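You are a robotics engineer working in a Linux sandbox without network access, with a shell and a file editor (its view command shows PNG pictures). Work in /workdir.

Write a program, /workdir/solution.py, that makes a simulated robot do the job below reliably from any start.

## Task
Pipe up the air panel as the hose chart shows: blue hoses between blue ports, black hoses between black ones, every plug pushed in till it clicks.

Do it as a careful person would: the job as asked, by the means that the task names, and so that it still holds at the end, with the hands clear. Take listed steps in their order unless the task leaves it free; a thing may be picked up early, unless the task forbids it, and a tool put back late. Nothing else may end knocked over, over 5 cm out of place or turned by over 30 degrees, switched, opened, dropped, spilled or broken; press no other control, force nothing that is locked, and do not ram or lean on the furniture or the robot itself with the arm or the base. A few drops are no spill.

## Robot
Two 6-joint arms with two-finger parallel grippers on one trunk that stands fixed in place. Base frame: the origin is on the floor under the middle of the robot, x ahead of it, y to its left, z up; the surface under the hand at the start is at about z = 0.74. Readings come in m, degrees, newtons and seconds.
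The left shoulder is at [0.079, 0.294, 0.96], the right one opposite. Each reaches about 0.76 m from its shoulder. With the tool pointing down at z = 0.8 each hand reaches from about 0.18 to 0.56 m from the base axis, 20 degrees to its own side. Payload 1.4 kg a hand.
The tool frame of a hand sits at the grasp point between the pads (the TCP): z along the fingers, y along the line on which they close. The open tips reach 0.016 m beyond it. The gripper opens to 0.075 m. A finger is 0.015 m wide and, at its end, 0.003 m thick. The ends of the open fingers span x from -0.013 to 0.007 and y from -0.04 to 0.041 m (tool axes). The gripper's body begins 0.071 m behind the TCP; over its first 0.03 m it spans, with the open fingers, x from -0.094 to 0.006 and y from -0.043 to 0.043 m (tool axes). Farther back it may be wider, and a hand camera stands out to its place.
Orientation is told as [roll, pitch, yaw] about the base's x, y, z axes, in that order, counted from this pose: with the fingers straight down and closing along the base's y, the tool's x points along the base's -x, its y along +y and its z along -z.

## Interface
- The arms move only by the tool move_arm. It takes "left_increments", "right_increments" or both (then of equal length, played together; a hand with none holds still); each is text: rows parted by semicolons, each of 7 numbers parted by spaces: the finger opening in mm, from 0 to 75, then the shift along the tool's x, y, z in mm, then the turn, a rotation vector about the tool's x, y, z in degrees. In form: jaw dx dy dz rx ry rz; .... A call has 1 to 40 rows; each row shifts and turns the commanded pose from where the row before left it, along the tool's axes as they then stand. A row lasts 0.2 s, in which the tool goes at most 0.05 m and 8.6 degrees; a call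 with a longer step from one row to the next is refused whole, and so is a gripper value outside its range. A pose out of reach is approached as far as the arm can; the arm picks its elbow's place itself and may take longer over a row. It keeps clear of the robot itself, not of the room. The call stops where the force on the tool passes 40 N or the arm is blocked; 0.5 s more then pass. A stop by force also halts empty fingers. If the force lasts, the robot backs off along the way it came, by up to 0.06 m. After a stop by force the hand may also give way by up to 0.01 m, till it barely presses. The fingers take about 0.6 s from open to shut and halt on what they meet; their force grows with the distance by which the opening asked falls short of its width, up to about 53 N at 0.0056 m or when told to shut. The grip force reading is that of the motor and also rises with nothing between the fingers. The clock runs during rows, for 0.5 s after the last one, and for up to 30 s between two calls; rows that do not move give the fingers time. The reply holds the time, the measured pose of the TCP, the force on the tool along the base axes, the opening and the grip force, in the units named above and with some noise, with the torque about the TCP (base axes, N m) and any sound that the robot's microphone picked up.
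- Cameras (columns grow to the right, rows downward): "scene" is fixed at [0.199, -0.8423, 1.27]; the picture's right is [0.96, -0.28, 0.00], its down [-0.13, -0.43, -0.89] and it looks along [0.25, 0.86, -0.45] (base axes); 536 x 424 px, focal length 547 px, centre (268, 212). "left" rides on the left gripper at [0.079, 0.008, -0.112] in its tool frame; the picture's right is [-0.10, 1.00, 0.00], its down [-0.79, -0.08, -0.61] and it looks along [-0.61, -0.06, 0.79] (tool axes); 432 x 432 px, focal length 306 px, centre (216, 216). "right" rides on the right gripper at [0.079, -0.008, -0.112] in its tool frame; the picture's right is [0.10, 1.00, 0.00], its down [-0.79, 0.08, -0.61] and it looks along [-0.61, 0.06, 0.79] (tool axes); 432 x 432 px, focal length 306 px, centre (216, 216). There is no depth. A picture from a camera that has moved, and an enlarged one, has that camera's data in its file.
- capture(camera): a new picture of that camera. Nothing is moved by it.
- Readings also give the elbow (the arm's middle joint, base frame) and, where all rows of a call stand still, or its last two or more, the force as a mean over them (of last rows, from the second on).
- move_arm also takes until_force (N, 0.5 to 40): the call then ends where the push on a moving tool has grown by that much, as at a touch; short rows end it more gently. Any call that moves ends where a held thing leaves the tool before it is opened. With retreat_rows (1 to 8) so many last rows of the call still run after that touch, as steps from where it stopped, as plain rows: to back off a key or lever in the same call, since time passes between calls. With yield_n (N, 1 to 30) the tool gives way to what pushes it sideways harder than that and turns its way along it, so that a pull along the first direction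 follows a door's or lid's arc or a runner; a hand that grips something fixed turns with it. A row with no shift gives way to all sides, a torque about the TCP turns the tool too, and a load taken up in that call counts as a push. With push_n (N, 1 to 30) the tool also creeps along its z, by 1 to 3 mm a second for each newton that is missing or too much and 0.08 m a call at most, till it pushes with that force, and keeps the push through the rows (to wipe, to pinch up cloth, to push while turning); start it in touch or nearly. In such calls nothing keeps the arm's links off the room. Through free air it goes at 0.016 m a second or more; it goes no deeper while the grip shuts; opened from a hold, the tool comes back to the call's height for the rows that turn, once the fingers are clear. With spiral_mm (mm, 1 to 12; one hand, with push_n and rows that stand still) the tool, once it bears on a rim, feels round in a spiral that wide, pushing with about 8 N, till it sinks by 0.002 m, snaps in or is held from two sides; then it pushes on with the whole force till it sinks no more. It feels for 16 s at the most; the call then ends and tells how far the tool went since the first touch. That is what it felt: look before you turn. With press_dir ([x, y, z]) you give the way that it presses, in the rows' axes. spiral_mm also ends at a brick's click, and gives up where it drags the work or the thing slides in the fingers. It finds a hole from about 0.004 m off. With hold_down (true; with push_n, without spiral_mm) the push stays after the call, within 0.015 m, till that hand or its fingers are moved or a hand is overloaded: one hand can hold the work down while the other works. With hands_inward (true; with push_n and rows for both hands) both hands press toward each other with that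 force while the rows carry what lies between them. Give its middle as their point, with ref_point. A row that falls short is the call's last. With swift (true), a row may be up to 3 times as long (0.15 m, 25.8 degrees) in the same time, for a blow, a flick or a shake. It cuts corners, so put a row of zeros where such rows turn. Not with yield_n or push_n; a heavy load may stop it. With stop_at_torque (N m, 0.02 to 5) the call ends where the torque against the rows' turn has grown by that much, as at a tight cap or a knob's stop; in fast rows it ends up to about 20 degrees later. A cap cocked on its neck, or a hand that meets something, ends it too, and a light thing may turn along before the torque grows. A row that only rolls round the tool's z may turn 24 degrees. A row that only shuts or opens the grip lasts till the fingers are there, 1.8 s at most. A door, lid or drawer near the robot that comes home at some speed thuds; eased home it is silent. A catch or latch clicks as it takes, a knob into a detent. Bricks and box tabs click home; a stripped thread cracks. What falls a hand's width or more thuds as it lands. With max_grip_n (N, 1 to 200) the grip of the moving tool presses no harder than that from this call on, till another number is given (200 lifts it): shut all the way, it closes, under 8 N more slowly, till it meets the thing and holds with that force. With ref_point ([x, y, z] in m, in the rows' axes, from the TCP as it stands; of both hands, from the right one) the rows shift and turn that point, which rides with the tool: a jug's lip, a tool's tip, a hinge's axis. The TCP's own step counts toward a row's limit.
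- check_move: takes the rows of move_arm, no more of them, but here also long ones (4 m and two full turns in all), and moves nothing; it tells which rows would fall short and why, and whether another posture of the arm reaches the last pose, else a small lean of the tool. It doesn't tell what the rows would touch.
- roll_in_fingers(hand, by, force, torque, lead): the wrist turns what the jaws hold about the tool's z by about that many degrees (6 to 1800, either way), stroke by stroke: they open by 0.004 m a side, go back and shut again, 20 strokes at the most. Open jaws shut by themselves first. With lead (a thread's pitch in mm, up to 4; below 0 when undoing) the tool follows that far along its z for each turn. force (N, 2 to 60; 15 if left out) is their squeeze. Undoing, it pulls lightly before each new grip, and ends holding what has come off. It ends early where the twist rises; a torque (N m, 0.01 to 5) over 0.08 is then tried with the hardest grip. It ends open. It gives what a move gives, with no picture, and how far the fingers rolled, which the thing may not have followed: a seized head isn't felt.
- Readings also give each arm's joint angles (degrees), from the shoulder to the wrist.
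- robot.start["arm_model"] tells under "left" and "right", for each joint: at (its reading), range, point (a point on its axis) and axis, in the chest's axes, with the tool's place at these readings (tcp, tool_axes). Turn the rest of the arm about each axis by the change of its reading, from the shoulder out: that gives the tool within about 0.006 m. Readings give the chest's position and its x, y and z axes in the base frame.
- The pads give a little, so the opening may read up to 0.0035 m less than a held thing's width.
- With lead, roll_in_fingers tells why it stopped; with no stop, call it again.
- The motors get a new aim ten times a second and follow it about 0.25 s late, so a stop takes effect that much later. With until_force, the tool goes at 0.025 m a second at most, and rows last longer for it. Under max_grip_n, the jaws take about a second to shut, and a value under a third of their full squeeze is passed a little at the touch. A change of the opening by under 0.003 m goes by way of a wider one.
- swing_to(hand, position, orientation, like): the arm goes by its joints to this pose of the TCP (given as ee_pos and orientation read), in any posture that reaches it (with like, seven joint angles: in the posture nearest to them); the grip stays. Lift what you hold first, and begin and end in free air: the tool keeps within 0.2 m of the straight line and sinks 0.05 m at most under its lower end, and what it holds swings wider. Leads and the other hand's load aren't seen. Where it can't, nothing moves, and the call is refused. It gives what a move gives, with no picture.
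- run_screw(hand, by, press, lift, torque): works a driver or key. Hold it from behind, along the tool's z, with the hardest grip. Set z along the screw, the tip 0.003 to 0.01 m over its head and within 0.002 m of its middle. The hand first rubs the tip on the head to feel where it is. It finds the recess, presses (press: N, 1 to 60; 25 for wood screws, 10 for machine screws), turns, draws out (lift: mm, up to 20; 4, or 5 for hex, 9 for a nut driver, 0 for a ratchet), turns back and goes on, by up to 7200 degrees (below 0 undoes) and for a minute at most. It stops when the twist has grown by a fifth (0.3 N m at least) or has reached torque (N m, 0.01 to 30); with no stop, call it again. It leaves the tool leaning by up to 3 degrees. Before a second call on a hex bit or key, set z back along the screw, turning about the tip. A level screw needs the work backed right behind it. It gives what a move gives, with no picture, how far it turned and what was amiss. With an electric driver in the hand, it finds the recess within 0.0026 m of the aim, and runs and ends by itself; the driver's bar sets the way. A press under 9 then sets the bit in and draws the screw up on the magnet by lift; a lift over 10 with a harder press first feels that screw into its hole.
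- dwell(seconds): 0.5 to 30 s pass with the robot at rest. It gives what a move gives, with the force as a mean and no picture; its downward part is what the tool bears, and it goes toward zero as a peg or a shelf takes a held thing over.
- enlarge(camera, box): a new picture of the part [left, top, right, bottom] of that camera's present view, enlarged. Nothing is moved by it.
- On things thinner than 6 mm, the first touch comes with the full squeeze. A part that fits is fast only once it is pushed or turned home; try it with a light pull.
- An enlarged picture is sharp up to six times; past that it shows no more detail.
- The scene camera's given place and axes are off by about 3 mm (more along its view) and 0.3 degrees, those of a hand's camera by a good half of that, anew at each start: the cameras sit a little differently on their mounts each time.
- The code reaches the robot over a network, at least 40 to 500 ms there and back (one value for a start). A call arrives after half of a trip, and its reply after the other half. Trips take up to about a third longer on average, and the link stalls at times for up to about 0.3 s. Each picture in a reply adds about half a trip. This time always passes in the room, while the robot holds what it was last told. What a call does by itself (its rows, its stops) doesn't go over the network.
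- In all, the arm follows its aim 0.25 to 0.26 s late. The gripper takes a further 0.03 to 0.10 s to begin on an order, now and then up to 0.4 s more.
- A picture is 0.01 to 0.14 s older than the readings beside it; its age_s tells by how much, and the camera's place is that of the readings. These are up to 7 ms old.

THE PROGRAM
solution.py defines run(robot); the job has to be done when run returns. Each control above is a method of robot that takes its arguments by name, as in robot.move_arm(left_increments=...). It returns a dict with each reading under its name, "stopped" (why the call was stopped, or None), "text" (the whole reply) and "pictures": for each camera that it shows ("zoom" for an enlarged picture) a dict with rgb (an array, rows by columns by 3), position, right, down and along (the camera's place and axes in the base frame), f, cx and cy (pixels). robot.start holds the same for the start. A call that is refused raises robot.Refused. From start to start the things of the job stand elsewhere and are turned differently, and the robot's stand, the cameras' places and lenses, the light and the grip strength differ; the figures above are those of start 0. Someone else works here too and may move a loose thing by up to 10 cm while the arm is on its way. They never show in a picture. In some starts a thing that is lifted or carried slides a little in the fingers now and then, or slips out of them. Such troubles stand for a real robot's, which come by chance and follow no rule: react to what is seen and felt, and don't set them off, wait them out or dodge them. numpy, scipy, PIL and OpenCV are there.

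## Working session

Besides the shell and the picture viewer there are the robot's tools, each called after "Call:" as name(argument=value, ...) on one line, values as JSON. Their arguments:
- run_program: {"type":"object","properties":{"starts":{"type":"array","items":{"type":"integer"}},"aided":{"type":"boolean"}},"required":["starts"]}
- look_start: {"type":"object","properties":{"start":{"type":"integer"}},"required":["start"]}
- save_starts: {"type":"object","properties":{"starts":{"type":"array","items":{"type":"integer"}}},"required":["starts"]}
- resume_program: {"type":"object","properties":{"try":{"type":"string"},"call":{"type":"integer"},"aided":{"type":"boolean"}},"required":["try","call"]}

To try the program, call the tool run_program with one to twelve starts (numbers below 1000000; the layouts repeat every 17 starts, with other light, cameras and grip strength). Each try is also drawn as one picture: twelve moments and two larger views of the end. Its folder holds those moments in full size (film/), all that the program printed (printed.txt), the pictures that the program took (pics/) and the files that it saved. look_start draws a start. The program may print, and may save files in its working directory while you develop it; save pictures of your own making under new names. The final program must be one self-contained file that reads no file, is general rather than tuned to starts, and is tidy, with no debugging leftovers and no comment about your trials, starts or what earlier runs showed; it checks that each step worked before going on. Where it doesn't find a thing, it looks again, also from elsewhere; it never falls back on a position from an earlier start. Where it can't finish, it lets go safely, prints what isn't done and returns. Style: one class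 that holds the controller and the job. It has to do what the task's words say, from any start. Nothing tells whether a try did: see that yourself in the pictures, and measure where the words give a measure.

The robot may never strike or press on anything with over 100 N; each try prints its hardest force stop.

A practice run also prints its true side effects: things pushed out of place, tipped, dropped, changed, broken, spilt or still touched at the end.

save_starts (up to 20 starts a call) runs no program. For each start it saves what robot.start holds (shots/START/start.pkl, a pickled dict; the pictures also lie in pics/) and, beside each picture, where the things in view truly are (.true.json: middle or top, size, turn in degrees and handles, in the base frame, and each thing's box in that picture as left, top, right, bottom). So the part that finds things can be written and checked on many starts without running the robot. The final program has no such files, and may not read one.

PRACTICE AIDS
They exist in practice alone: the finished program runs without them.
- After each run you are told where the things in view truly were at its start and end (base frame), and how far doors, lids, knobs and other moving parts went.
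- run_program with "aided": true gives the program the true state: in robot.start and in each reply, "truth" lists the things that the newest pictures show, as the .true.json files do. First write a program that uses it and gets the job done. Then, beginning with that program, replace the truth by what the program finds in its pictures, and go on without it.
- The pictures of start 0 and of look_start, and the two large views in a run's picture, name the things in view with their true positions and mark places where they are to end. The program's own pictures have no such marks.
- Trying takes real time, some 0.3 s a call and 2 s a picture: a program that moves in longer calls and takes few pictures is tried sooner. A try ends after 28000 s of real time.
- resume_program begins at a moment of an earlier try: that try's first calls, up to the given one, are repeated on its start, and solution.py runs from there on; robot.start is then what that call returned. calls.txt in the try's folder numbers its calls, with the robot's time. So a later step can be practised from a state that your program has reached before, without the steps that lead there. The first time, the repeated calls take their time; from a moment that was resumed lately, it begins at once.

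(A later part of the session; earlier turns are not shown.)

```bash
cd /workdir && ls -la dev tmp runs && cat dev/build.py dev/p0_head.py dev/p0_init.py
```

```text
dev:
total 96
drwxr-xr-x 3 agent agent  4096 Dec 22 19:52 .
drwxr-xr-x 8 agent agent  4096 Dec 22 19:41 ..
drwxr-xr-x 2 agent agent  4096 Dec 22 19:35 __pycache__
-rw-r--r-- 1 agent agent  5251 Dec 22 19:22 base.py
-rw-r--r-- 1 agent agent   133 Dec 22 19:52 build.py
-rw-r--r-- 1 agent agent  3301 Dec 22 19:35 cal.py
-rw-r--r-- 1 agent agent 27087 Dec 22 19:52 job.py
-rw-r--r-- 1 agent agent  5359 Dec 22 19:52 p0_head.py
-rw-r--r-- 1 agent agent  1076 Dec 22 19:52 p0_init.py
-rw-r--r-- 1 agent agent  4609 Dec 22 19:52 p1_kin.py
-rw-r--r-- 1 agent agent 16043 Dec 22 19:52 p3_vis.py
-rw-r--r-- 1 agent agent  3553 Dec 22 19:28 vis.py

runs:
total 48
drwxr-xr-x 12 agent agent 4096 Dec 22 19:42 .
drwxr-xr-x  8 agent agent 4096 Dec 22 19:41 ..
drwxr-xr-x  3 agent agent 4096 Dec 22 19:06 002_start1
drwxr-xr-x  4 agent agent 4096 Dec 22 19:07 003_start0
drwxr-xr-x  4 agent agent 4096 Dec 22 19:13 004_start0
drwxr-xr-x  4 agent agent 4096 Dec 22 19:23 005_start0
drwxr-xr-x  4 agent agent 4096 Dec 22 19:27 006_start0
drwxr-xr-x  4 agent agent 4096 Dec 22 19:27 006_start11
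drwxr-xr-x  4 agent agent 4096 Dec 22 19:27 006_start7
drwxr-xr-x  4 agent agent 4096 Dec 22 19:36 007_start0
drwxr-xr-x  4 agent agent 4096 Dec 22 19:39 008_start0
drwxr-xr-x  4 agent agent 4096 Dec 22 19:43 009_start0

tmp:
total 6104
drwxr-xr-x 2 agent agent    4096 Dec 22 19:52 .
drwxr-xr-x 8 agent agent    4096 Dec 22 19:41 ..
-rw-r--r-- 1 agent agent  636216 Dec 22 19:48 a.png
-rw-r--r-- 1 agent agent    3373 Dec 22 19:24 ba.py
-rw-r--r-- 1 agent agent  134784 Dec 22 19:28 cal.pkl
-rw-r--r-- 1 agent agent    2274 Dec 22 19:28 cal2.py
-rw-r--r-- 1 agent agent    1075 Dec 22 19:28 cal_old.py
-rw-r--r-- 1 agent agent    1389 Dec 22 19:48 chart.py
-rw-r--r-- 1 agent agent     583 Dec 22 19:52 err0.pkl
-rw-r--r-- 1 agent agent     583 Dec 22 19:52 err11.pkl
-rw-r--r-- 1 agent agent     583 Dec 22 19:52 err7.pkl
-rw-r--r-- 1 agent agent 1875813 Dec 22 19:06 m0.png
-rw-r--r-- 1 agent agent 1898401 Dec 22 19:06 m1.png
-rw-r--r-- 1 agent agent 1624991 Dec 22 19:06 m2.png
-rw-r--r-- 1 agent agent     769 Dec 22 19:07 mk.py
-rw-r--r-- 1 agent agent     712 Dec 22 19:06 mont.py
-rw-r--r-- 1 agent agent    1096 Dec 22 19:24 pan.py
-rw-r--r-- 1 agent agent    1139 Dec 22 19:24 panels.pkl
-rw-r--r-- 1 agent agent     800 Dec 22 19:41 r2.py
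-rw-r--r-- 1 agent agent     784 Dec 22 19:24 reach.py
-rw-r--r-- 1 agent agent     429 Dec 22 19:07 t.py
-rw-r--r-- 1 agent agent    1905 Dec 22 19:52 t1.py
-rw-r--r-- 1 agent agent     912 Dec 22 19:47 top.py
import glob
s=''.join(open(f).read() for f in sorted(glob.glob('/workdir/dev/p[0-9]*.py')))
open('/workdir/dev/job.py','w').write(s)
"""Pipe up the air panel as its hose chart shows.

The arms first calibrate themselves on the panel's ports and read the chart.  For each hose one
hand takes a plug from the table and lifts it till the other plug hangs free; the other hand takes
that one in the air.  Then each hand guides its plug into its port by camera and pushes it home.
"""
import itertools

import cv2
import numpy as np
from scipy.ndimage import gaussian_filter1d
from scipy.optimize import least_squares
from scipy.spatial.transform import Rotation

MM = 0.001
UP = np.array([0.0, 0.0, 1.0])
HANDS = ("left", "right")
SIDE = {"left": 1, "right": -1}
OTHER = {"left": "right", "right": "left"}
COLOURS = ("blue", "black")

# The ports from the middle of the valve row: valves 1 to 3, then the cylinders, blue before black.
PORTS = MM * np.array([[0, 85, 0], [0, 51, 0], [0, 17, 0], [0, -17, 0], [0, -51, 0], [0, -85, 0],
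                       [80, 105, 0], [125, 105, 0], [80, 0, 0], [125, 0, 0], [80, -105, 0], [125, -105, 0]])
PORT_NAMES = [f"{part} {colour}" for part in ("VALVE 1", "VALVE 2", "VALVE 3", "STOPPER", "FEED", "EJECT")
              for colour in COLOURS]
PORT_HEIGHT = 0.0555
RING_RADIUS, COLLAR_RADIUS, COLLAR_DEPTH, NECK_RADIUS = 0.0034, 0.008, 0.0038, 0.0068

# The same ports as dots on the chart: to the left of its middle, and up from its lower edge.
CHART_DOTS = MM * np.array([[110, 55], [66, 55], [22, 55], [-22, 55], [-66, 55], [-110, 55],
                            [135, 179], [135, 214], [0, 179], [0, 214], [-135, 179], [-135, 214]])
CHART_HALF_WIDTH, CHART_HEIGHT, CHART_LEAN = 0.215, 0.305, np.radians(30)

# A plug, measured back from the end of its brass tip.
TIP_RADIUS, TIP_LENGTH, BODY_RADIUS, BODY_END, PLUG_LENGTH = 0.003, 0.011, 0.0065, 0.037, 0.044
GRIP_AT = 0.026
HANG_DROP = 0.375       # from a held plug down to the hanging one
HOSE_SPAN = 0.31        # the farthest that a hose's two plugs are taken apart

# The hand, in its tool frame.
PAD = np.array([0.0, 0.0, 0.012])
CAMERA = np.array([0.079, 0.0, -0.112])
CLEAR_VIEW = np.array([-0.36, 0.0, 0.933])      # where the camera looks past the fingers
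PICK_LEAN = 38          # a plug taken with this lean stands upright when the hand leans 52 the other way


class Setback(Exception):
    """A step didn't work; the job looks at how things stand and goes on from there."""


def unit(v):
    v = np.asarray(v, float)
    return v / (np.linalg.norm(v, axis=-1, keepdims=True) + 1e-12)


def turn(vector):
    return Rotation.from_rotvec(vector).as_matrix()


def turn_of(matrix):
    return Rotation.from_matrix(matrix).as_rotvec()


def apply(matrices, vectors):
    return np.einsum("...ij,...j->...i", matrices, vectors)


def angle(a, b):
    return np.degrees(np.arccos(np.clip(np.sum(unit(a) * unit(b), -1), -1, 1)))


def heading(v):
    return np.degrees(np.arctan2(v[..., 1], v[..., 0]))


def level(degrees):
    radians = np.radians(degrees)
    return np.stack([np.cos(radians), np.sin(radians), np.zeros_like(radians)], -1)


def grid(*ranges):
    return [values.ravel() for values in np.meshgrid(*ranges, indexing="ij")]


def tool_axes(yaw, lean, bank=0.0):
    """Fingers down and yawed, banked about the level x, and leaning toward the camera's side (degrees)."""
    angles = np.stack(np.broadcast_arrays(yaw, bank, lean), -1).astype(float)
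    return Rotation.from_euler("ZXY", angles + [0, 0, 180], degrees=True).as_matrix()


def project(view, points):
    seen = (np.asarray(points) - view["position"]) @ view["axes"]
    return view["centre"] + view["f"] * seen[..., :2] / np.maximum(seen[..., 2:], 1e-3)


def rays(view, pixels):
    flat = (np.asarray(pixels) - view["centre"]) / view["f"]
    return unit(flat @ view["axes"][:, :2].T + view["axes"][:, 2])


def on_plane(view, pixels, point, normal=UP):
    ray = rays(view, pixels)
    return view["position"] + ray * (((point - view["position"]) @ normal) / (ray @ normal))[..., None]


def inside(view, pixels, border=0):
    return np.all((pixels >= border) & (pixels <= np.array(view["rgb"].shape[1::-1]) - border), -1)


def shifted(view, twist):
    return dict(view, position=view["position"] + twist[:3], axes=turn(twist[3:]) @ view["axes"])


def sample(image, pixels):
    flat = (pixels.reshape(-1, 2) - 0.5).astype(np.float32)
    padded = np.pad(flat, ((0, -len(flat) % 1024), (0, 0))).reshape(-1, 1024, 2)
    values = cv2.remap(image, padded, None, cv2.INTER_LINEAR).reshape(-1, *image.shape[2:])
    return values[:len(flat)].reshape(pixels.shape[:-1] + image.shape[2:])


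def tint(rgb, colour):
    """How surely each pixel is blue, black or brass, from 0 to 1."""
    red, green, blue = np.moveaxis(rgb, -1, 0)
    if colour == "blue":
        value = ((blue - (red + green) / 2) / (rgb.mean(-1) + 30) - 0.15) / 0.35
    elif colour == "black":
        value = (0.58 - rgb.max(-1) / max(np.percentile(rgb.max(-1), 85), 90)) / 0.22
        value = np.minimum(value, 1 - tint(rgb, "blue"))
    else:
        yellow = np.minimum(red, green)
        value = ((yellow - blue) / (yellow + 20) - 0.17) / 0.17
    return np.clip(value, 0, 1).astype(np.float32)


def blobs(mask, smallest):
    _, _, stats, middles = cv2.connectedComponentsWithStats(mask.astype(np.uint8))
    keep = stats[1:, cv2.CC_STAT_AREA] >= smallest
    return middles[1:][keep] + 0.5, stats[1:, cv2.CC_STAT_AREA][keep]


class AirPanelJob:
    # Where the calibrated errors lie in self.errors, after the four of the panel's pose.  An arm has
    # six for its joints, and a shift and a turn each for its camera and for its foot.
    SLOTS = {"scene": slice(4, 10), "left": slice(10, 28), "right": slice(28, 46)}

    def __init__(self, robot):
        self.robot = robot
        self.state = dict(robot.start)
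        chest = np.array(self.state["chest position"])
        self.arms = {hand: self.read_arm(self.state["arm_model"][hand], chest) for hand in HANDS}
        self.first_reading = {hand: self.reading(hand) for hand in HANDS}
        self.command = dict(self.first_reading)
        self.jaws = {hand: 75.0 for hand in HANDS}
        self.errors, self.sightings = np.zeros(46), []
        self.panel_guess = np.array([0.42, 0.0, 0.74 + PORT_HEIGHT, 0.0])
        self.chart = None                               # the middle of its lower edge and its axes
        self.held = {hand: None for hand in HANDS}      # a held plug's tip and axis in the tool frame
        self.seated = set()
```

```bash
cd /workdir && cat dev/p1_kin.py dev/p3_vis.py
```

```text
    # ---------------------------------------------------------------- kinematics

    @staticmethod
    def read_arm(model, chest):
        moving = [k for k, (low, high) in enumerate(model["range"]) if high > low]
        left, _, right = np.linalg.svd(np.array(model["tool_axes"]).T)
        return {"moving": moving, "at": np.radians(model["at"])[moving], "range": np.radians(model["range"])[moving],
                "points": np.array(model["point"])[moving] + chest, "axes": unit(np.array(model["axis"])[moving]),
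                "tcp": np.array(model["tcp"]) + chest, "tool": left @ right}

    def chain(self, hand, joints):
        """The tool's place and axes, and each joint's, as the motors reckon them."""
        arm = self.arms[hand]
        change = np.asarray(joints) - arm["at"]
        steps = turn((change[..., None] * arm["axes"]).reshape(-1, 3)).reshape(change.shape + (3, 3))
        rotation, shift, points, axes = np.eye(3) + 0 * steps[..., 0, :, :], 0.0, [], []
        for k, (point, axis) in enumerate(zip(arm["points"], arm["axes"])):
            points.append(rotation @ point + shift)
            axes.append(rotation @ axis)
            rotation = rotation @ steps[..., k, :, :]
            shift = points[-1] - rotation @ point
        return rotation @ arm["tcp"] + shift, rotation @ arm["tool"], np.stack(points, -2), np.stack(axes, -2)

    def true_chain(self, hand, joints):
        """The same with the calibrated errors of the joints and of the arm's foot."""
        error, foot = self.errors[self.SLOTS[hand]], self.arms[hand]["points"][0]
        place, tool, points, axes = self.chain(hand, joints + error[:6])
        tip = turn(error[15:18])
        shift = foot + error[12:15] - tip @ foot
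        return place @ tip.T + shift, tip @ tool, points @ tip.T + shift, axes @ tip.T

    def solve(self, hand, place, tool):
        """The joint readings for true poses, and how many degrees they keep from the arm's limits."""
        arm, error = self.arms[hand], self.errors[self.SLOTS[hand]]
        points, axes, tip = arm["points"], arm["axes"], turn(error[15:18])
        place, rotation = (place - points[0] - error[12:15]) @ tip + points[0], tip.T @ tool @ arm["tool"].T

        def swing(axis, a, b):
            return np.arctan2(np.cross(a, b) @ axis, np.sum(a * b, -1) - (a @ axis) * (b @ axis))

        wrist0 = points[4] + axes[4] * ((points[5] - points[4]) @ axes[4])
        wrist = place + rotation @ (wrist0 - arm["tcp"])
        yaw = swing(axes[0], np.cross(axes[1], UP), wrist - points[0])
        back = turn(-yaw[..., None] * axes[0])
        wrist, rotation = apply(back, wrist - points[0]) + points[0], back @ rotation
        pitch = swing(axes[1], axes[5], rotation @ axes[5])
        bend = turn(pitch[..., None] * axes[1])
        span = wrist - bend @ (wrist0 - points[3]) - points[1]
        upper, fore = points[2] - points[1], points[3] - points[2]
        a, b, c = np.linalg.norm(upper), np.linalg.norm(fore), np.linalg.norm(span, axis=-1)
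        cosine = (c * c - a * a - b * b) / (2 * a * b)
        fold = np.arccos(np.clip(cosine, -1, 1))
        shoulder = swing(axes[1], upper, span) - np.arctan2(b * np.sin(fold), a + b * np.cos(fold))
        elbow = fold - swing(axes[1], upper, fore)
        rest = np.swapaxes(bend, -1, -2) @ rotation
        change = np.stack([yaw, shoulder, elbow, pitch - shoulder - elbow, swing(axes[4], axes[5], rest @ axes[5]),
                           swing(axes[5], axes[4] @ rest, axes[4])], -1)
        middle = arm["range"].mean(1)
        joints = (arm["at"] + change - error[:6] - middle + np.pi) % (2 * np.pi) - np.pi + middle
        margin = np.degrees(np.minimum(joints - arm["range"][:, 0], arm["range"][:, 1] - joints).min(-1))
        return joints, np.where(cosine > 1, -90.0, np.minimum(margin, np.degrees(fold) - 8))

    def joints(self, hand):
        return np.radians(self.state[hand + "_joint angles"])[self.arms[hand]["moving"]]

    def reading(self, hand):
        angles = Rotation.from_euler("xyz", self.state[hand + "_orientation"], degrees=True)
        return np.array(self.state[hand + "_ee_pos"]), angles.as_matrix() @ tool_axes(0, 0)

    def corrected(self, hand, joints, place, axes):
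        """Where something truly is that rides on the tool and is read at this place."""
        read, true = self.chain(hand, joints), self.true_chain(hand, joints)
        change = true[1] @ read[1].T
        return true[0] + change @ (place - read[0]), change @ axes

    def pose(self, hand):
        return self.corrected(hand, self.joints(hand), *self.reading(hand))

    # ---------------------------------------------------------------- pictures

    def calibrated(self, camera, picture, joints=None):
        """A picture with the place and axes that its camera truly had."""
        view = {"rgb": picture["rgb"].astype(np.float32), "f": picture["f"], "position": np.array(picture["position"]),
                "centre": np.array([picture["cx"], picture["cy"]]), "camera": camera, "picture": picture,
                "axes": np.column_stack([picture[name] for name in ("right", "down", "along")]), "joints": joints}
        error = self.errors[self.SLOTS[camera]]
        if camera == "scene":
            return shifted(view, error)
        view["joints"] = self.joints(camera) if joints is None else joints
        view["position"], view["axes"] = self.corrected(camera, view["joints"], view["position"], view["axes"])
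        tool = self.true_chain(camera, view["joints"])[1]
        return shifted(view, np.r_[tool @ error[6:9], tool @ error[9:12]])

    def capture(self, camera):
        return self.calibrated(camera, self.call("capture", camera=camera)["pictures"][camera])

    def lens(self, camera):
        """The present view of a camera, without taking a picture."""
        start = self.robot.start["pictures"][camera]
        if camera == "scene":
            return self.calibrated(camera, start)
        (place, tool), (place0, tool0) = self.reading(camera), self.first_reading[camera]
        change = tool @ tool0.T
        moved = {name: change @ start[name] for name in ("right", "down", "along")}
        return self.calibrated(camera, dict(start, position=place + change @ (start["position"] - place0), **moved))

    def close_up(self, camera, point, radius):
        view = self.lens(camera)
        size = np.array(view["rgb"].shape[1::-1])
        half = view["f"] * radius / np.linalg.norm(point - view["position"])
        half = np.clip(half / size[1], 1 / 12, 0.49) * size
        middle = np.clip(project(view, point), half, size - half)
        box = [int(round(v)) for v in (*(middle - half), *(middle + half))]
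        return self.calibrated(camera, self.call("enlarge", camera=camera, box=box)["pictures"]["zoom"])

    # ---------------------------------------------------------------- the panel and the calibration

    def ports(self, panel=None):
        panel = self.panel if panel is None else panel
        return PORTS @ turn(panel[3] * UP).T + panel[:3]

    @property
    def panel(self):
        return self.panel_guess + self.errors[:4]

    @property
    def table(self):
        return self.panel[2] - PORT_HEIGHT

    def search_panel(self, view, reach, step):
        """The panel's pose that puts the most blue on its blue ports, and how well it does (0 to 1)."""
        blur = 0.003 * view["f"] / np.linalg.norm(self.panel[:3] - view["position"])
        blue = cv2.GaussianBlur(tint(view["rgb"], "blue"), (0, 0), blur)
        x, y, yaw = grid(np.arange(-reach, reach, step), np.arange(-reach, reach, step), np.arange(-9, 10, 1.5))
        yaw = yaw + np.degrees(self.panel[3])
        origin, score = self.panel[:3] + np.column_stack([x, y, 0 * x]), 0
        for k, (along, across, _) in enumerate(PORTS):
            found = sample(blue, project(view, origin + along * level(yaw) + across * level(yaw + 90)))
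            score = score + (-0.5 * found if k % 2 else np.sqrt(found))
        best = np.argmax(score)
        return np.r_[origin[best], np.radians(yaw[best])], score[best] / 6

    @staticmethod
    def port_middle(view, point, blue, reach):
        """The pixel at which a port's top is centred near this point, or None."""
        cell = 0.25 * MM
        n, m = int((0.007 + reach) / cell), int((0.0066 if blue else 0.0055) / cell)
        x, y = np.meshgrid(*[np.arange(-n, n + 1) * cell] * 2, indexing="ij")
        pixels = project(view, point + np.stack([x, y, 0 * x], -1))
        if not inside(view, pixels[n, n], 6):
            return None
        patch = sample(view["rgb"], pixels)
        patch = patch[..., 2] - patch[..., 0] if blue else patch.mean(2)
        radius = np.hypot(x, y)[n - m:n + m + 1, n - m:n + m + 1]
        model = radius > RING_RADIUS if blue else np.abs(radius - RING_RADIUS) < 0.0004
        cells = np.linalg.inv(np.column_stack([pixels[n + 1, n], pixels[n, n + 1]]) - pixels[n, n][:, None])
        offsets = np.stack(np.meshgrid(*[np.arange(-15, 16)] * 2, indexing="ij"), -1)
        blur = np.exp(-0.5 * np.sum(offsets @ np.linalg.inv(0.64 * cells @ cells.T + 0.6 * np.eye(2)) * offsets, -1))
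        model = cv2.filter2D(model.astype(np.float32), -1, blur / blur.sum(), borderType=cv2.BORDER_REPLICATE)
        match = cv2.matchTemplate(np.ascontiguousarray(patch), model, cv2.TM_CCOEFF_NORMED,
                                  mask=(radius <= m * cell).astype(np.float32))
        match = np.nan_to_num(match, nan=0, posinf=0, neginf=0)
        i, j = np.unravel_index(match.argmax(), match.shape)
        if min(i, j) == 0 or max(i, j) == len(match) - 1 or not (0.7 if blue else 0.55) < match[i, j] <= 1:
            return None
        peak = [0.5 * (a - c) / (a - 2 * b + c - 1e-9) for a, b, c in (match[i - 1:i + 2, j], match[i, j - 1:j + 2])]
        return project(view, point + cell * np.array([i + peak[0] + m - n, j + peak[1] + m - n, 0]))

    def sight_ports(self, view):
        """Keep the ports that this picture shows for the calibration; tell whether they were enough."""
        points, fitted = self.ports(self.search_panel(view, 0.05, 0.003)[0]), view
        for reach, wanted in ((0.008, range(0, 12, 2)), (0.004, range(12)), (0.0015, range(12))):
            seen = {k: self.port_middle(fitted, points[k], k % 2 == 0, reach) for k in wanted}
            index = np.array([k for k in seen if seen[k] is not None])
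            if len(index) < 3:
                return False
            pixels = np.array([seen[k] for k in index])

            def misfit(twist):
                gaps = project(shifted(view, twist), points[index]) - pixels
                return np.r_[gaps.ravel() / 0.4, twist[:3] / 0.02, twist[3:] / 0.06]

            fitted = shifted(view, least_squares(misfit, np.zeros(6), loss="soft_l1", x_scale=0.01).x)
        good = np.linalg.norm(project(fitted, points[index]) - pixels, axis=1) < 1.0
        if good.sum() < 5:
            return False
        self.sightings.append((view["camera"], view["picture"], view["joints"], index[good], pixels[good]))
        self.fit_errors()
        return True

    def fit_errors(self):
        """Gauss-Newton over the panel's pose and the errors of the arms and the cameras."""
        arm = np.repeat([0.04, 0.04, 0.0015, 0.003, 0.003, 0.005], 3)
        spread = np.r_[0.05, 0.05, 0.002, 0.05, [0.003] * 3, [0.005] * 3, arm, arm]
        play = np.repeat([0.0005, 0.002], 3)
        for _ in range(4):
            normal, pull = np.diag(spread ** -2), -self.errors / spread ** 2
            for camera, picture, joints, index, pixels in self.sightings:
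                view, points = self.calibrated(camera, picture, joints), self.ports()[index]
                expected = project(view, points)
                by_point = np.stack([(project(view, points + 1e-5 * e) - expected) / 1e-5 for e in np.eye(3)], -1)
                by_twist = np.cross(by_point, (points - view["position"])[:, None])
                by_twist = np.concatenate([-by_point, by_twist], -1).reshape(-1, 6)
                slope = np.zeros((len(by_twist), len(spread)))
                slope[:, :3] = by_point.reshape(-1, 3)
                slope[:, 3] = apply(by_point, np.cross(UP, points - self.panel[:3])).ravel()
                slope[:, self.SLOTS[camera]] = by_twist @ self.camera_twists(view)
                weight = np.linalg.inv(0.3 ** 2 * np.eye(len(slope)) + (by_twist * play ** 2) @ by_twist.T)
                normal += slope.T @ weight @ slope
                pull += slope.T @ weight @ (pixels - expected).ravel()
            self.errors += np.linalg.solve(normal, pull)

    def camera_twists(self, view):
        """How each calibrated error shifts and turns this view's camera."""
        if view["camera"] == "scene":
            return np.eye(6)
        _, tool, points, axes = self.true_chain(view["camera"], view["joints"])
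        levers, none, eye = view["position"] - points, np.zeros((3, 3)), np.eye(3)
        return np.block([[np.cross(axes, levers).T, tool, none, eye, np.cross(eye, levers[0]).T],
                         [axes.T, none, tool, none, eye]])

    # ---------------------------------------------------------------- outlines of plugs and ports

    @staticmethod
    def outline(view, origin, axis, sides, arcs):
        """Points and tangents on the edges of a turned part, given by depth behind its origin and radius.

        An arc's angles count from the side that faces the camera; where it has a facing (+1: along the
        axis), the half is taken that stands against the background.
        """
        toward = unit(view["position"] - origin)
        across = unit(np.cross(axis, toward))
        near = np.cross(across, axis)
        points, tangents = [], []
        for depths, radius in sides:
            for sign in (-1, 1):
                points.append(origin - np.outer(depths, axis) + sign * radius * across)
                tangents.append(np.tile(axis, (len(depths), 1)))
        for depth, radius, angles, facing in arcs:
            middle, angles = origin - depth * axis, np.radians(angles)[:, None]
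            half = -near if facing * (view["position"] - middle) @ axis > 0 else near
            points.append(middle + radius * (np.cos(angles) * half + np.sin(angles) * across))
            tangents.append(np.cos(angles) * across - np.sin(angles) * half)
        return np.vstack(points), np.vstack(tangents)

    def fit_outline(self, view, origin, axis, shape, frame, spread, reach, ridges=0):
        """Move a part till its outline lies on the picture's edges; its last points may be bright lines.

        spread says how far it may shift and turn along the axes of frame.  Gives the origin, the axis
        and the share of the outline that found an edge.
        """
        def placed(x):
            return origin + frame @ (spread[:3] * x[:3]), turn(frame @ (spread[3:] * x[3:])) @ axis

        def pixels(x):
            return project(view, self.outline(view, *placed(x), *shape)[0])

        x, scale = np.zeros(6), view["f"] / np.linalg.norm(origin - view["position"])
        for width in np.maximum(scale * reach * np.array([1, 0.7, 0.5, 0.3, 0.2, 0.2]), 2.5):
            points, tangents = self.outline(view, *placed(x), *shape)
            at = project(view, points)
            normals = unit(project(view, points + 1e-4 * tangents) - at) @ [[0, 1], [-1, 0]]
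            offsets, trust = self.find_edges(view, at, normals, width, ridges)
            slope = np.stack([np.sum((pixels(x + 1e-3 * e) - at) * normals, 1) / 1e-3 for e in np.eye(6)], 1)
            step = np.zeros(6)
            for tolerance in np.maximum(width * np.array([0.8, 0.4, 0.2, 0.15]), 0.8):
                weight = trust / (1 + ((offsets - slope @ step) / tolerance) ** 2) ** 2
                normal = slope.T * weight @ slope + np.eye(6)
                step = np.linalg.solve(normal, slope.T @ (weight * offsets) - x)
            x += step
        return (*placed(x), np.mean((trust > 0.25) & (np.abs(offsets - slope @ step) < 1.5)))

    @staticmethod
    def find_edges(view, at, normals, width, ridges):
        steps = np.arange(-width - 4, width + 4.1, 0.5)
        lines = at[:, None] + normals[:, None] * steps[:, None]
        along = normals[:, None] @ [[0, 1], [-1, 0]]
        profile = np.mean([sample(view["rgb"], lines + k * along) for k in (-1.5, -0.5, 0.5, 1.5)], 0)
        strength = np.linalg.norm(gaussian_filter1d(profile, 2, axis=1, order=1), axis=2)
        if ridges:
            strength[-ridges:] = np.maximum(-6 * gaussian_filter1d(profile[-ridges:, :, 0], 3, axis=1, order=2), 0)
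        peaks = (strength >= np.roll(strength, 1, 1)) & (strength > np.roll(strength, -1, 1)) & (abs(steps) <= width)
        merit = peaks * np.sqrt(strength) * np.exp(-0.7 * (steps / width) ** 2)
        rows, best = np.arange(len(at)), np.clip(merit.argmax(1), 1, len(steps) - 2)
        a, b, c = (strength[rows, best + k] for k in (-1, 0, 1))
        offsets = steps[best] + 0.5 * np.clip(0.5 * (a - c) / (a - 2 * b + c - 1e-9), -1, 1)
        return offsets, np.clip((b - 0.8) / 4, 0, 1) * peaks[rows, best] * inside(view, at, width + 4)

    def fit_plug(self, view, tip, axis, frame, spread, held=False):
        shoulder = np.r_[-70:-34:7, 35:71:7]
        sides = [(np.linspace(0.0025, 0.0095, 8), TIP_RADIUS),
                 (np.linspace(0.012, 0.0165, 7) if held else np.linspace(0.0125, 0.034, 14), BODY_RADIUS)]
        arcs = [(0, 0.0018, np.r_[-30:31:15], 1), (TIP_LENGTH, BODY_RADIUS, shoulder, 1),
                (BODY_END, 0.0058, np.r_[-72:-53:9, 54:73:9], -1)]
        if (view["position"] - tip) @ axis < -TIP_LENGTH:
            arcs.append((TIP_LENGTH, BODY_RADIUS, np.r_[-20:21:8], 1))
        return self.fit_outline(view, tip, axis, (sides, arcs), frame, np.asarray(spread), 0.002)

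    def fit_port(self, view, point):
        """The middle of a port's top from a close-up, or None."""
        ring = np.r_[0:360:15]
        shape = ([(np.linspace(0.0008, 0.003, 4), COLLAR_RADIUS), (np.linspace(0.0058, 0.0085, 4), NECK_RADIUS)],
                 [(0, COLLAR_RADIUS, np.r_[-75:76:15], 1), (COLLAR_DEPTH, COLLAR_RADIUS, np.r_[-75:76:15], -1),
                  (0, RING_RADIUS, ring, 0)])
        starts = [point + view["axes"] @ [u * MM, v * MM, 0] for u in (0, -3, 3) for v in (0, -2, 2)]
        fits = []
        for start in starts:
            fits.append(self.fit_outline(view, start, UP, shape, np.eye(3), np.repeat([0.003, 0], 3), 0.002, len(ring)))
            if fits[-1][2] > 0.7:
                break
        found, _, share = max(fits, key=lambda fit: fit[2])
        return found if share > 0.4 and np.linalg.norm(found - point) < 0.012 else None

    @staticmethod
    def plug_likeness(view, tints, tips, axes):
        """How well the colours at each of these poses suit a plug, from 0 to 1."""
        across = unit(np.cross(axes, view["position"] - tips))

        def mean(image, depths, offsets):
            depth, offset = (MM * values[:, None, None] for values in grid(depths, offsets))
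            return sample(image, project(view, tips - depth * axes + offset * across)).mean(0)

        brass, body = tints
        inner = np.minimum(1.2 * mean(brass, (2, 5, 8), (-1.8, 0, 1.8)), 1)
        inner = inner * mean(body, (13, 18, 23, 28, 34), (-5, -2.5, 2.5, 5))
        outer = mean(brass, (-2.5, 14), (0,)) + mean(brass, (2, 5, 8), (-4.5, 4.5)) + mean(body, (3, 7), (-5.5, 5.5))
        return inner * (1 - 0.25 * np.minimum(outer, 2) - 0.4 * mean(body, (13, 18, 23, 28, 34), (-8.5, 8.5)))

    def find_plugs(self, view, colour, guesses):
        """The plugs in a picture as (tip, axis), best first; guesses(pixel) gives poses for a brass tip there."""
        tints, found = (tint(view["rgb"], "brass"), tint(view["rgb"], colour)), []
        size = max(3, int(0.002 * view["f"] / 0.2) | 1)
        brass = cv2.morphologyEx((tints[0] > 0.5).astype(np.uint8), cv2.MORPH_CLOSE, np.ones((size, size)))
        middles, areas = blobs(brass, 8 * (view["f"] / 300) ** 2)
        for pixel in middles[np.argsort(-areas)[:25]]:
            points, axes = guesses(pixel)
            if len(points):
                tips = points + axes * TIP_LENGTH / 2
                likeness = self.plug_likeness(view, tints, tips, axes)
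                best = np.argmax(likeness)
                found.append((likeness[best], tips[best], axes[best]))
        plugs = []
        for likeness, tip, axis in sorted(found, key=lambda plug: -plug[0]):
            if likeness > 0.45 and all(np.linalg.norm(tip - other) > 0.008 for other, _ in plugs):
                plugs.append((tip, axis))
        return plugs
```

```bash
cd /workdir && cat dev/base.py dev/cal.py tmp/t1.py tmp/mk.py solution.py
```

```text
import numpy as np, cv2, pickle, time
from scipy.spatial.transform import Rotation as Rot
np.set_printoptions(precision=4, suppress=True, linewidth=200)
DOWN=np.diag([-1.,1.,-1.])
def rpy2R(o): return Rot.from_euler('xyz',o,degrees=True).as_matrix()@DOWN
def R2rpy(R): return Rot.from_matrix(R@DOWN).as_euler('xyz',degrees=True)
def rv(v): return Rot.from_rotvec(np.asarray(v,float)).as_matrix()
def rvd(v): return rv(np.radians(v))
def lg(R): return Rot.from_matrix(R).as_rotvec()
def unit(v): v=np.asarray(v,float); return v/np.linalg.norm(v)
class Arm:
    def __init__(s,m,chest):
        k=[0,1,3,4,5,6]
        s.at=np.radians(np.array(m['at'])[k]); s.rng=np.radians(np.array(m['range'])[k])
        s.pt=np.array(m['point'])[k]+chest; s.ax=np.array([unit(a) for a in np.array(m['axis'])[k]])
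        s.tcp=np.array(m['tcp'])+chest
        u,_,v=np.linalg.svd(np.array(m['tool_axes']).T); s.R=u@v
    def fk(s,q):
        R=np.eye(3);t=np.zeros(3);P=[];A=[]
        for i in range(6):
            P.append(R@s.pt[i]+t);A.append(R@s.ax[i])
            Ri=cv2.Rodrigues(s.ax[i]*(q[i]-s.at[i]))[0]
            t=t+R@(s.pt[i]-Ri@s.pt[i]);R=R@Ri
        return R@s.tcp+t,R@s.R,np.array(P),np.array(A)
    def ik(s,p,R,q0,n=40):
        q=np.array(q0,float)
        for _ in range(n):
            pp,RR,P,A=s.fk(q)
            e=np.r_[p-pp,0.2*cv2.Rodrigues(R@RR.T)[0].ravel()]
            if np.linalg.norm(e)<1e-4: break
            J=np.vstack([np.cross(A,pp-P).T,0.2*A.T])
            dq=np.linalg.solve(J.T@J+1e-4*np.eye(6),J.T@e)
            dq*=min(1,0.4/np.abs(dq).max())
            q=np.clip(q+dq,s.rng[:,0],s.rng[:,1])
        return q,np.linalg.norm(e)
class Dev:
    def __init__(s,robot):
        s.r=robot; s.s=dict(robot.start)
        s.cmd={h:s.pose(h) for h in ('left','right')}
        s.jaw={h:s.s[h+'_width']*1000 for h in ('left','right')}
        s.log=[]
    def pose(s,h): return np.array(s.s[h+'_ee_pos']),rpy2R(s.s[h+'_orientation'])
    def upd(s,r):
        s.s.update(r); return r
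    def rows(s,h,p,R,step=0.03,turn=7,jaw=None):
        p0,R0=s.cmd[h]; d=lg(R0.T@R)
        n=int(max(1,np.ceil(np.linalg.norm(p-p0)/step),np.ceil(np.degrees(np.linalg.norm(d))/turn)))
        if jaw is not None: s.jaw[h]=jaw
        out=[]
        for i in range(n):
            Ri=R0@rv(d*i/n)
            out.append([min(75,max(0,s.jaw[h])),*(Ri.T@(p-p0)/n*1000),*np.degrees(d/n)])
        s.cmd[h]=(np.array(p,float),R)
        return out
    def send(s,h,rows,**kw):
        for i in range(0,len(rows),40):
            r=s.upd(s.r.move_arm(**{h+'_increments':'; '.join(' '.join('%.3f'%v for v in x) for x in rows[i:i+40])},**kw))
        return r
    def go(s,h,p=None,R=None,step=0.03,turn=7,jaw=None,hold=0,say=True,**kw):
        p=s.cmd[h][0] if p is None else np.array(p,float); R=s.cmd[h][1] if R is None else R
        rows=s.rows(h,p,R,step,turn,jaw)+[[min(75,s.jaw[h]),0,0,0,0,0,0]]*hold
        r=s.send(h,rows,**kw)
        if say: s.say(h,r)
        return r
    def say(s,h,r):
        pm,Rm=s.pose(h);p,R=s.cmd[h]
        extra={k:v for k,v in r.items() if not k.startswith(('left','right','chest')) and k not in('t','text','truth','pictures','arm_model') and v}
        print('t%.1f'%r['t'],h,'at',pm,'err',np.round((pm-p)*1000,1),np.round(np.degrees(lg(Rm@R.T)),1),'F',r[h+'_ft_force'],'w',r[h+'_width'],r[h+'_grip_force'],extra or '')
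    def cap(s,c):
        r=s.r.capture(camera=c); s.upd(r); return r['pictures'][c]
    def zoom(s,c,p,half):
        pic=s.cam(c); u=proj(pic,p); z=(np.array(p)-pic['position'])@pic['along']; k=max(half*pic['f']/z,36)
        H,W=pic['rgb'].shape[:2]
        u=np.clip(u,[k*W/H,k],[W-k*W/H,H-k])
        r=s.r.enlarge(camera=c,box=[int(max(0,u[0]-k*W/H)),int(max(0,u[1]-k)),int(min(W,u[0]+k*W/H)),int(min(H,u[1]+k))]); s.upd({a:b for a,b in r.items() if a!='pictures'})
        return r['pictures']['zoom']
    def cam(s,c):
        if c=='scene':
            return SCENE.get('p') or s.r.start['pictures']['scene']
        p,R=s.pose(c); g=1 if c=='left' else -1
        return dict(position=p+R@[0.079,0.008*g,-0.112],right=R@unit([-0.1*g,1,0]),down=R@unit([-.79,-.08*g,-.61]),along=R@unit([-.61,-.06*g,.79]),f=306.3,cx=216,cy=216,rgb=np.zeros((432,432,3)))
SCENE={}
def proj(pic,P):
    d=np.asarray(P,float)-pic['position']; z=d@pic['along']
    return np.stack([pic['cx']+pic['f']*(d@pic['right'])/z,pic['cy']+pic['f']*(d@pic['down'])/z],-1)
def ray(pic,u):
    u=np.asarray(u,float)
    return np.array(pic['along'])+((u[...,0]-pic['cx'])/pic['f'])[...,None]*np.array(pic['right'])+((u[...,1]-pic['cy'])/pic['f'])[...,None]*np.array(pic['down'])
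def onz(pic,u,z):
    d=ray(pic,u); return np.array(pic['position'])+d*((z-pic['position'][2])/d[...,2])[...,None]
def tool(az,tilt,roll=0):
    """yaw az; tilt>0 turns z toward +x tool (tool leans back over its body side)"""
    return rpy2R([0,0,az])@rvd([0,tilt,0])@rvd([roll,0,0])
def q6(s,h): return np.radians(np.array(s[h+'_joint angles'])[[0,1,3,4,5,6]])
def arms(start): return {h:Arm(start['arm_model'][h],np.array(start['chest position'])) for h in ('left','right')}
CAM={h:np.array([0.079,0.008*g,-0.112]) for h,g in (('left',1),('right',-1))}
LOOK={h:unit([-.61,-.06*g,.79]) for h,g in (('left',1),('right',-1))}
from vis import *
def rod(v): return cv2.Rodrigues(np.asarray(v,float))[0]
class Cal:
    # x: panel 4, scene 6, per arm 18: joints 6, cam 3+3, base 3+3
    def __init__(s,am,pan):
        s.A={h:Arm(am[h],np.array([0,0,0.96])) for h in am}; s.pan=np.array(pan,float); s.x=np.zeros(46); s.V=[]
        s.sl={'left':slice(10,28),'right':slice(28,46)}
        s.pr=np.r_[[.05,.05,.001,.05],[.003]*3,[.005]*3,np.tile(np.r_[[.04]*6,[.0015]*3,[.003]*3,[.003]*3,[.005]*3],2)]
    def true(s,h,q,x=None):
        y=(s.x if x is None else x)[s.sl[h]]; a=s.A[h]; p,R,P,A=a.fk(q+y[:6]); B=rod(y[15:18]); o=a.pt[0]
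        return o+y[12:15]+B@(p-o),B@R,P,A
    def tcp(s,h,st):
        q=q6(st,h); p0,R0=s.A[h].fk(q)[:2]; p1,R1=s.true(h,q)[:2]
        return p1+(np.array(st[h+'_ee_pos'])-p0),R1@R0.T@rpy2R(st[h+'_orientation'])
    def cam(s,h,p,st,jac=False):
        if h=='scene':
            c=moved(p,s.x[4:10]); J=np.zeros((6,46)); J[:,4:10]=np.eye(6); return (c,J) if jac else c
        y=s.x[s.sl[h]]; q=q6(st,h); p0,R0=s.A[h].fk(q)[:2]; p1,R1,P,A=s.true(h,q)
        pos=p1+R1@(R0.T@(p['position']-p0)+y[6:9]); c=moved(p,np.r_[pos-p['position'],lg(R1@rod(y[9:12])@R0.T)])
        if not jac: return c
        J=np.zeros((6,46)); K=J[:,s.sl[h]]; K[:3,:6]=np.cross(A,pos-P).T; K[3:,:6]=A.T; K[:3,6:9]=R1; K[3:,9:12]=R1; K[:3,12:15]=np.eye(3); K[3:,15:18]=np.eye(3); K[:3,15:18]=np.cross(np.eye(3),pos-P[0]).T
        return c,J
    def ports(s): return ports(s.pan+s.x[:4])
    def solve(s):
        for it in range(6):
            H=np.diag(1/s.pr**2); g=-s.x/s.pr**2; P=s.ports(); es=[]
            for h,p,st,ob in s.V:
                c,J=s.cam(h,p,st,True); ix=list(ob); X=P[ix]; u=proj(c,X); e=(np.array(list(ob.values()))-u).ravel()
                D=np.stack([(proj(c,X+1e-5*k)-u)/1e-5 for k in np.eye(3)],-1)
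                T=np.concatenate([-D,np.cross(D,(X-c['position'])[:,None])],-1).reshape(-1,6)
                G=T@J; G[:,:3]=D.reshape(-1,3); G[:,3]=np.einsum('nij,nj->ni',D,np.cross([0,0,1],X-(s.pan+s.x[:4])[:3])).ravel()
                S=np.eye(len(e))*(0.2*max(1,p['f']/1000))**2+(T*np.r_[[.0005]*3,[.002]*3]**2)@T.T*(h!='scene')
                W=np.linalg.inv(S); H+=G.T@W@G; g+=G.T@W@e; es.append(e)
            s.x+=np.linalg.solve(H,g)
        return np.concatenate(es).std()
    def command(s,h,p,R,q0):
        y=s.x[s.sl[h]]; a=s.A[h]; B=rod(y[15:18]); o=a.pt[0]
        b=Arm.__new__(Arm); b.__dict__.update(a.__dict__); b.rng=a.rng+y[:6,None]
        q,e=b.ik(o+B.T@(p-o-y[12:15]),B.T@R,q0+y[:6]); return q-y[:6],e
class Dev2(Dev):
    def setup(s,start):
        pan,am,V=pickle.load(open('/workdir/tmp/cal.pkl','rb'))[start]; pan=np.array(pan); pan[2]=0.794
        s.c=Cal(am,pan); s.c.V=[v for v in V if len(v[3])>=5]; s.c.solve()
    def to(s,h,p,R,jaw=None,joint=False,step=0.03,hold=0,**kw):
        a=s.c.A[h]; q0=q6(s.s,h); q,e=s.c.command(h,np.array(p,float),R,q0)
        if e>1e-3: print('IK short',e,np.degrees(q).round())
        rows=[]
        for t in (np.linspace(0,1,7)[1:] if joint else [1]): rows+=s.rows(h,*a.fk(q0+(q-q0)*t)[:2],jaw=jaw,step=step)
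        r=s.send(h,rows+[[min(75,s.jaw[h]),0,0,0,0,0,0]]*hold,**kw); s.say(h,r); return r
    def plugs(s): return [(t['centre'],t['yaw'],t['tilt']) for t in s.s.get('truth',[]) if 'plug' in t['name']]
import sys; sys.path.insert(0,'/workdir/dev')
import pickle, json, time
from job import *
from PIL import Image
np.set_printoptions(precision=4,suppress=True,linewidth=200)
class R: pass
def mk(s):
    r=R(); r.start=pickle.load(open(f'/workdir/shots/{s}/start.pkl','rb')); return AirPanelJob(r)
def load(f):
    p=json.load(open(f+'.json')); p={k:np.array(v) for k,v in p.items()}; p['rgb']=np.array(Image.open(f+'.png').convert('RGB')); return p
def raw(p): return {"rgb":p['rgb'].astype(np.float32),'f':float(p['f']),'position':p['position'],'centre':np.array([p['cx'],p['cy']]),'axes':np.column_stack([p[n] for n in ('right','down','along')])}
if __name__=='__main__':
    j=mk(0); print(tool_axes(30,20)); 
    import base; print(base.tool(30,20))
    rng=np.random.RandomState(0)
    j.errors[10:]=rng.normal(0,.01,36)
    for h in HANDS:
        q=np.radians(rng.uniform([-60,-40,30,-80,10,-110],[100,80,160,80,170,110],(1000,6)))
        p,Rm,_,_=j.true_chain(h,q); q2,m=j.solve(h,p,Rm); e=np.degrees(np.abs(q2-q).max(1)); print(np.percentile(e,[50,80,90,99]), j.solve(h,p[0],Rm[0])[0]-q[0], np.percentile(np.linalg.norm(j.true_chain(h,q2)[0]-p,axis=1),[50,80,90,99]))
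    for s in (0,11,7):
        j=mk(s); pan,am,rec=pickle.load(open(f'/workdir/runs/006_start{s}/rec.pkl','rb'))
        j.panel_guess,sc=j.search_panel(j.calibrated('scene',j.robot.start['pictures']['scene']),0.22,0.004); print(j.panel_guess,sc)
        out=[];E=[];t=time.time()
        for h,p,st in rec:
            j.state.update(st)
            if h!='scene': E.append(np.linalg.norm(j.chain(h,j.joints(h))[0]-j.reading(h)[0]))
            ok=j.sight_ports(j.calibrated(h,p)); out.append(len(j.sightings[-1][3]) if ok else 0)
        print(out,j.panel,time.time()-t,max(E)); print(np.degrees(j.errors[10:16]),np.degrees(j.errors[28:34]))
        pickle.dump((j.panel_guess,j.errors),open(f'/workdir/tmp/err{s}.pkl','wb'))
import sys, numpy as np
from PIL import Image, ImageDraw
def montage(files,out,cols=3,scale=1.0,label=True):
    ims=[Image.open(f).convert('RGB') if isinstance(f,str) else Image.fromarray(f) for f in files]
    if scale!=1: ims=[i.resize((int(i.width*scale),int(i.height*scale)),Image.LANCZOS) for i in ims]
    W=max(i.width for i in ims);H=max(i.height for i in ims)
    rows=(len(ims)+cols-1)//cols
    M=Image.new('RGB',(W*min(cols,len(ims)),H*rows))
    for k,i in enumerate(ims):
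        if label and isinstance(files[k],str): ImageDraw.Draw(i).text((3,3),files[k].split('/')[-1][:-4],fill=(255,255,0))
        M.paste(i,((k%cols)*W,(k//cols)*H))
    M.save(out)
if __name__=='__main__':
    montage(sys.argv[4:],sys.argv[1],int(sys.argv[2]),float(sys.argv[3]))
import sys,os; sys.path.insert(0,'/workdir/dev')
from cal import *
sys.stdout=open('log.txt','w',buffering=1)
def run(robot):
    d=Dev2(robot); d.setup(0); h='right'; d.jaw[h]=0
    SCENE['p']=pickle.load(open('/workdir/shots/0/start.pkl','rb'))['pictures']['scene']
    def pl(): return [p for p in d.plugs() if p[0][2]>0.752 or (-0.3<p[0][1]<0 and p[0][0]>0.4)]
    d.to(h,[0.42,-0.24,1.0],tool(-85,55),joint=True); d.cap('scene'); print(pl())
    d.to(h,[0.40,-0.22,1.17],tool(-80,70),joint=True); d.cap('scene'); print(pl())
    d.to(h,[0.32,-0.03,1.2],tool(-65,70),joint=True); d.cap('scene'); print(pl())
    for i in range(10):
        d.go(h); print(pl())
    d.cap('scene'); c=np.array(min(pl(),key=lambda p:p[0][2] if p[0][2]>0.76 else 9)[0])
    d.zoom('scene',c+[0,0,0.05],0.1)
    R=tool(-70,-52)
    d.to('left',c-R[:,2]*0.07,R,jaw=40,joint=True); d.cap('left'); d.zoom('left',c,0.04); d.cap('scene'); print(pl())
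```

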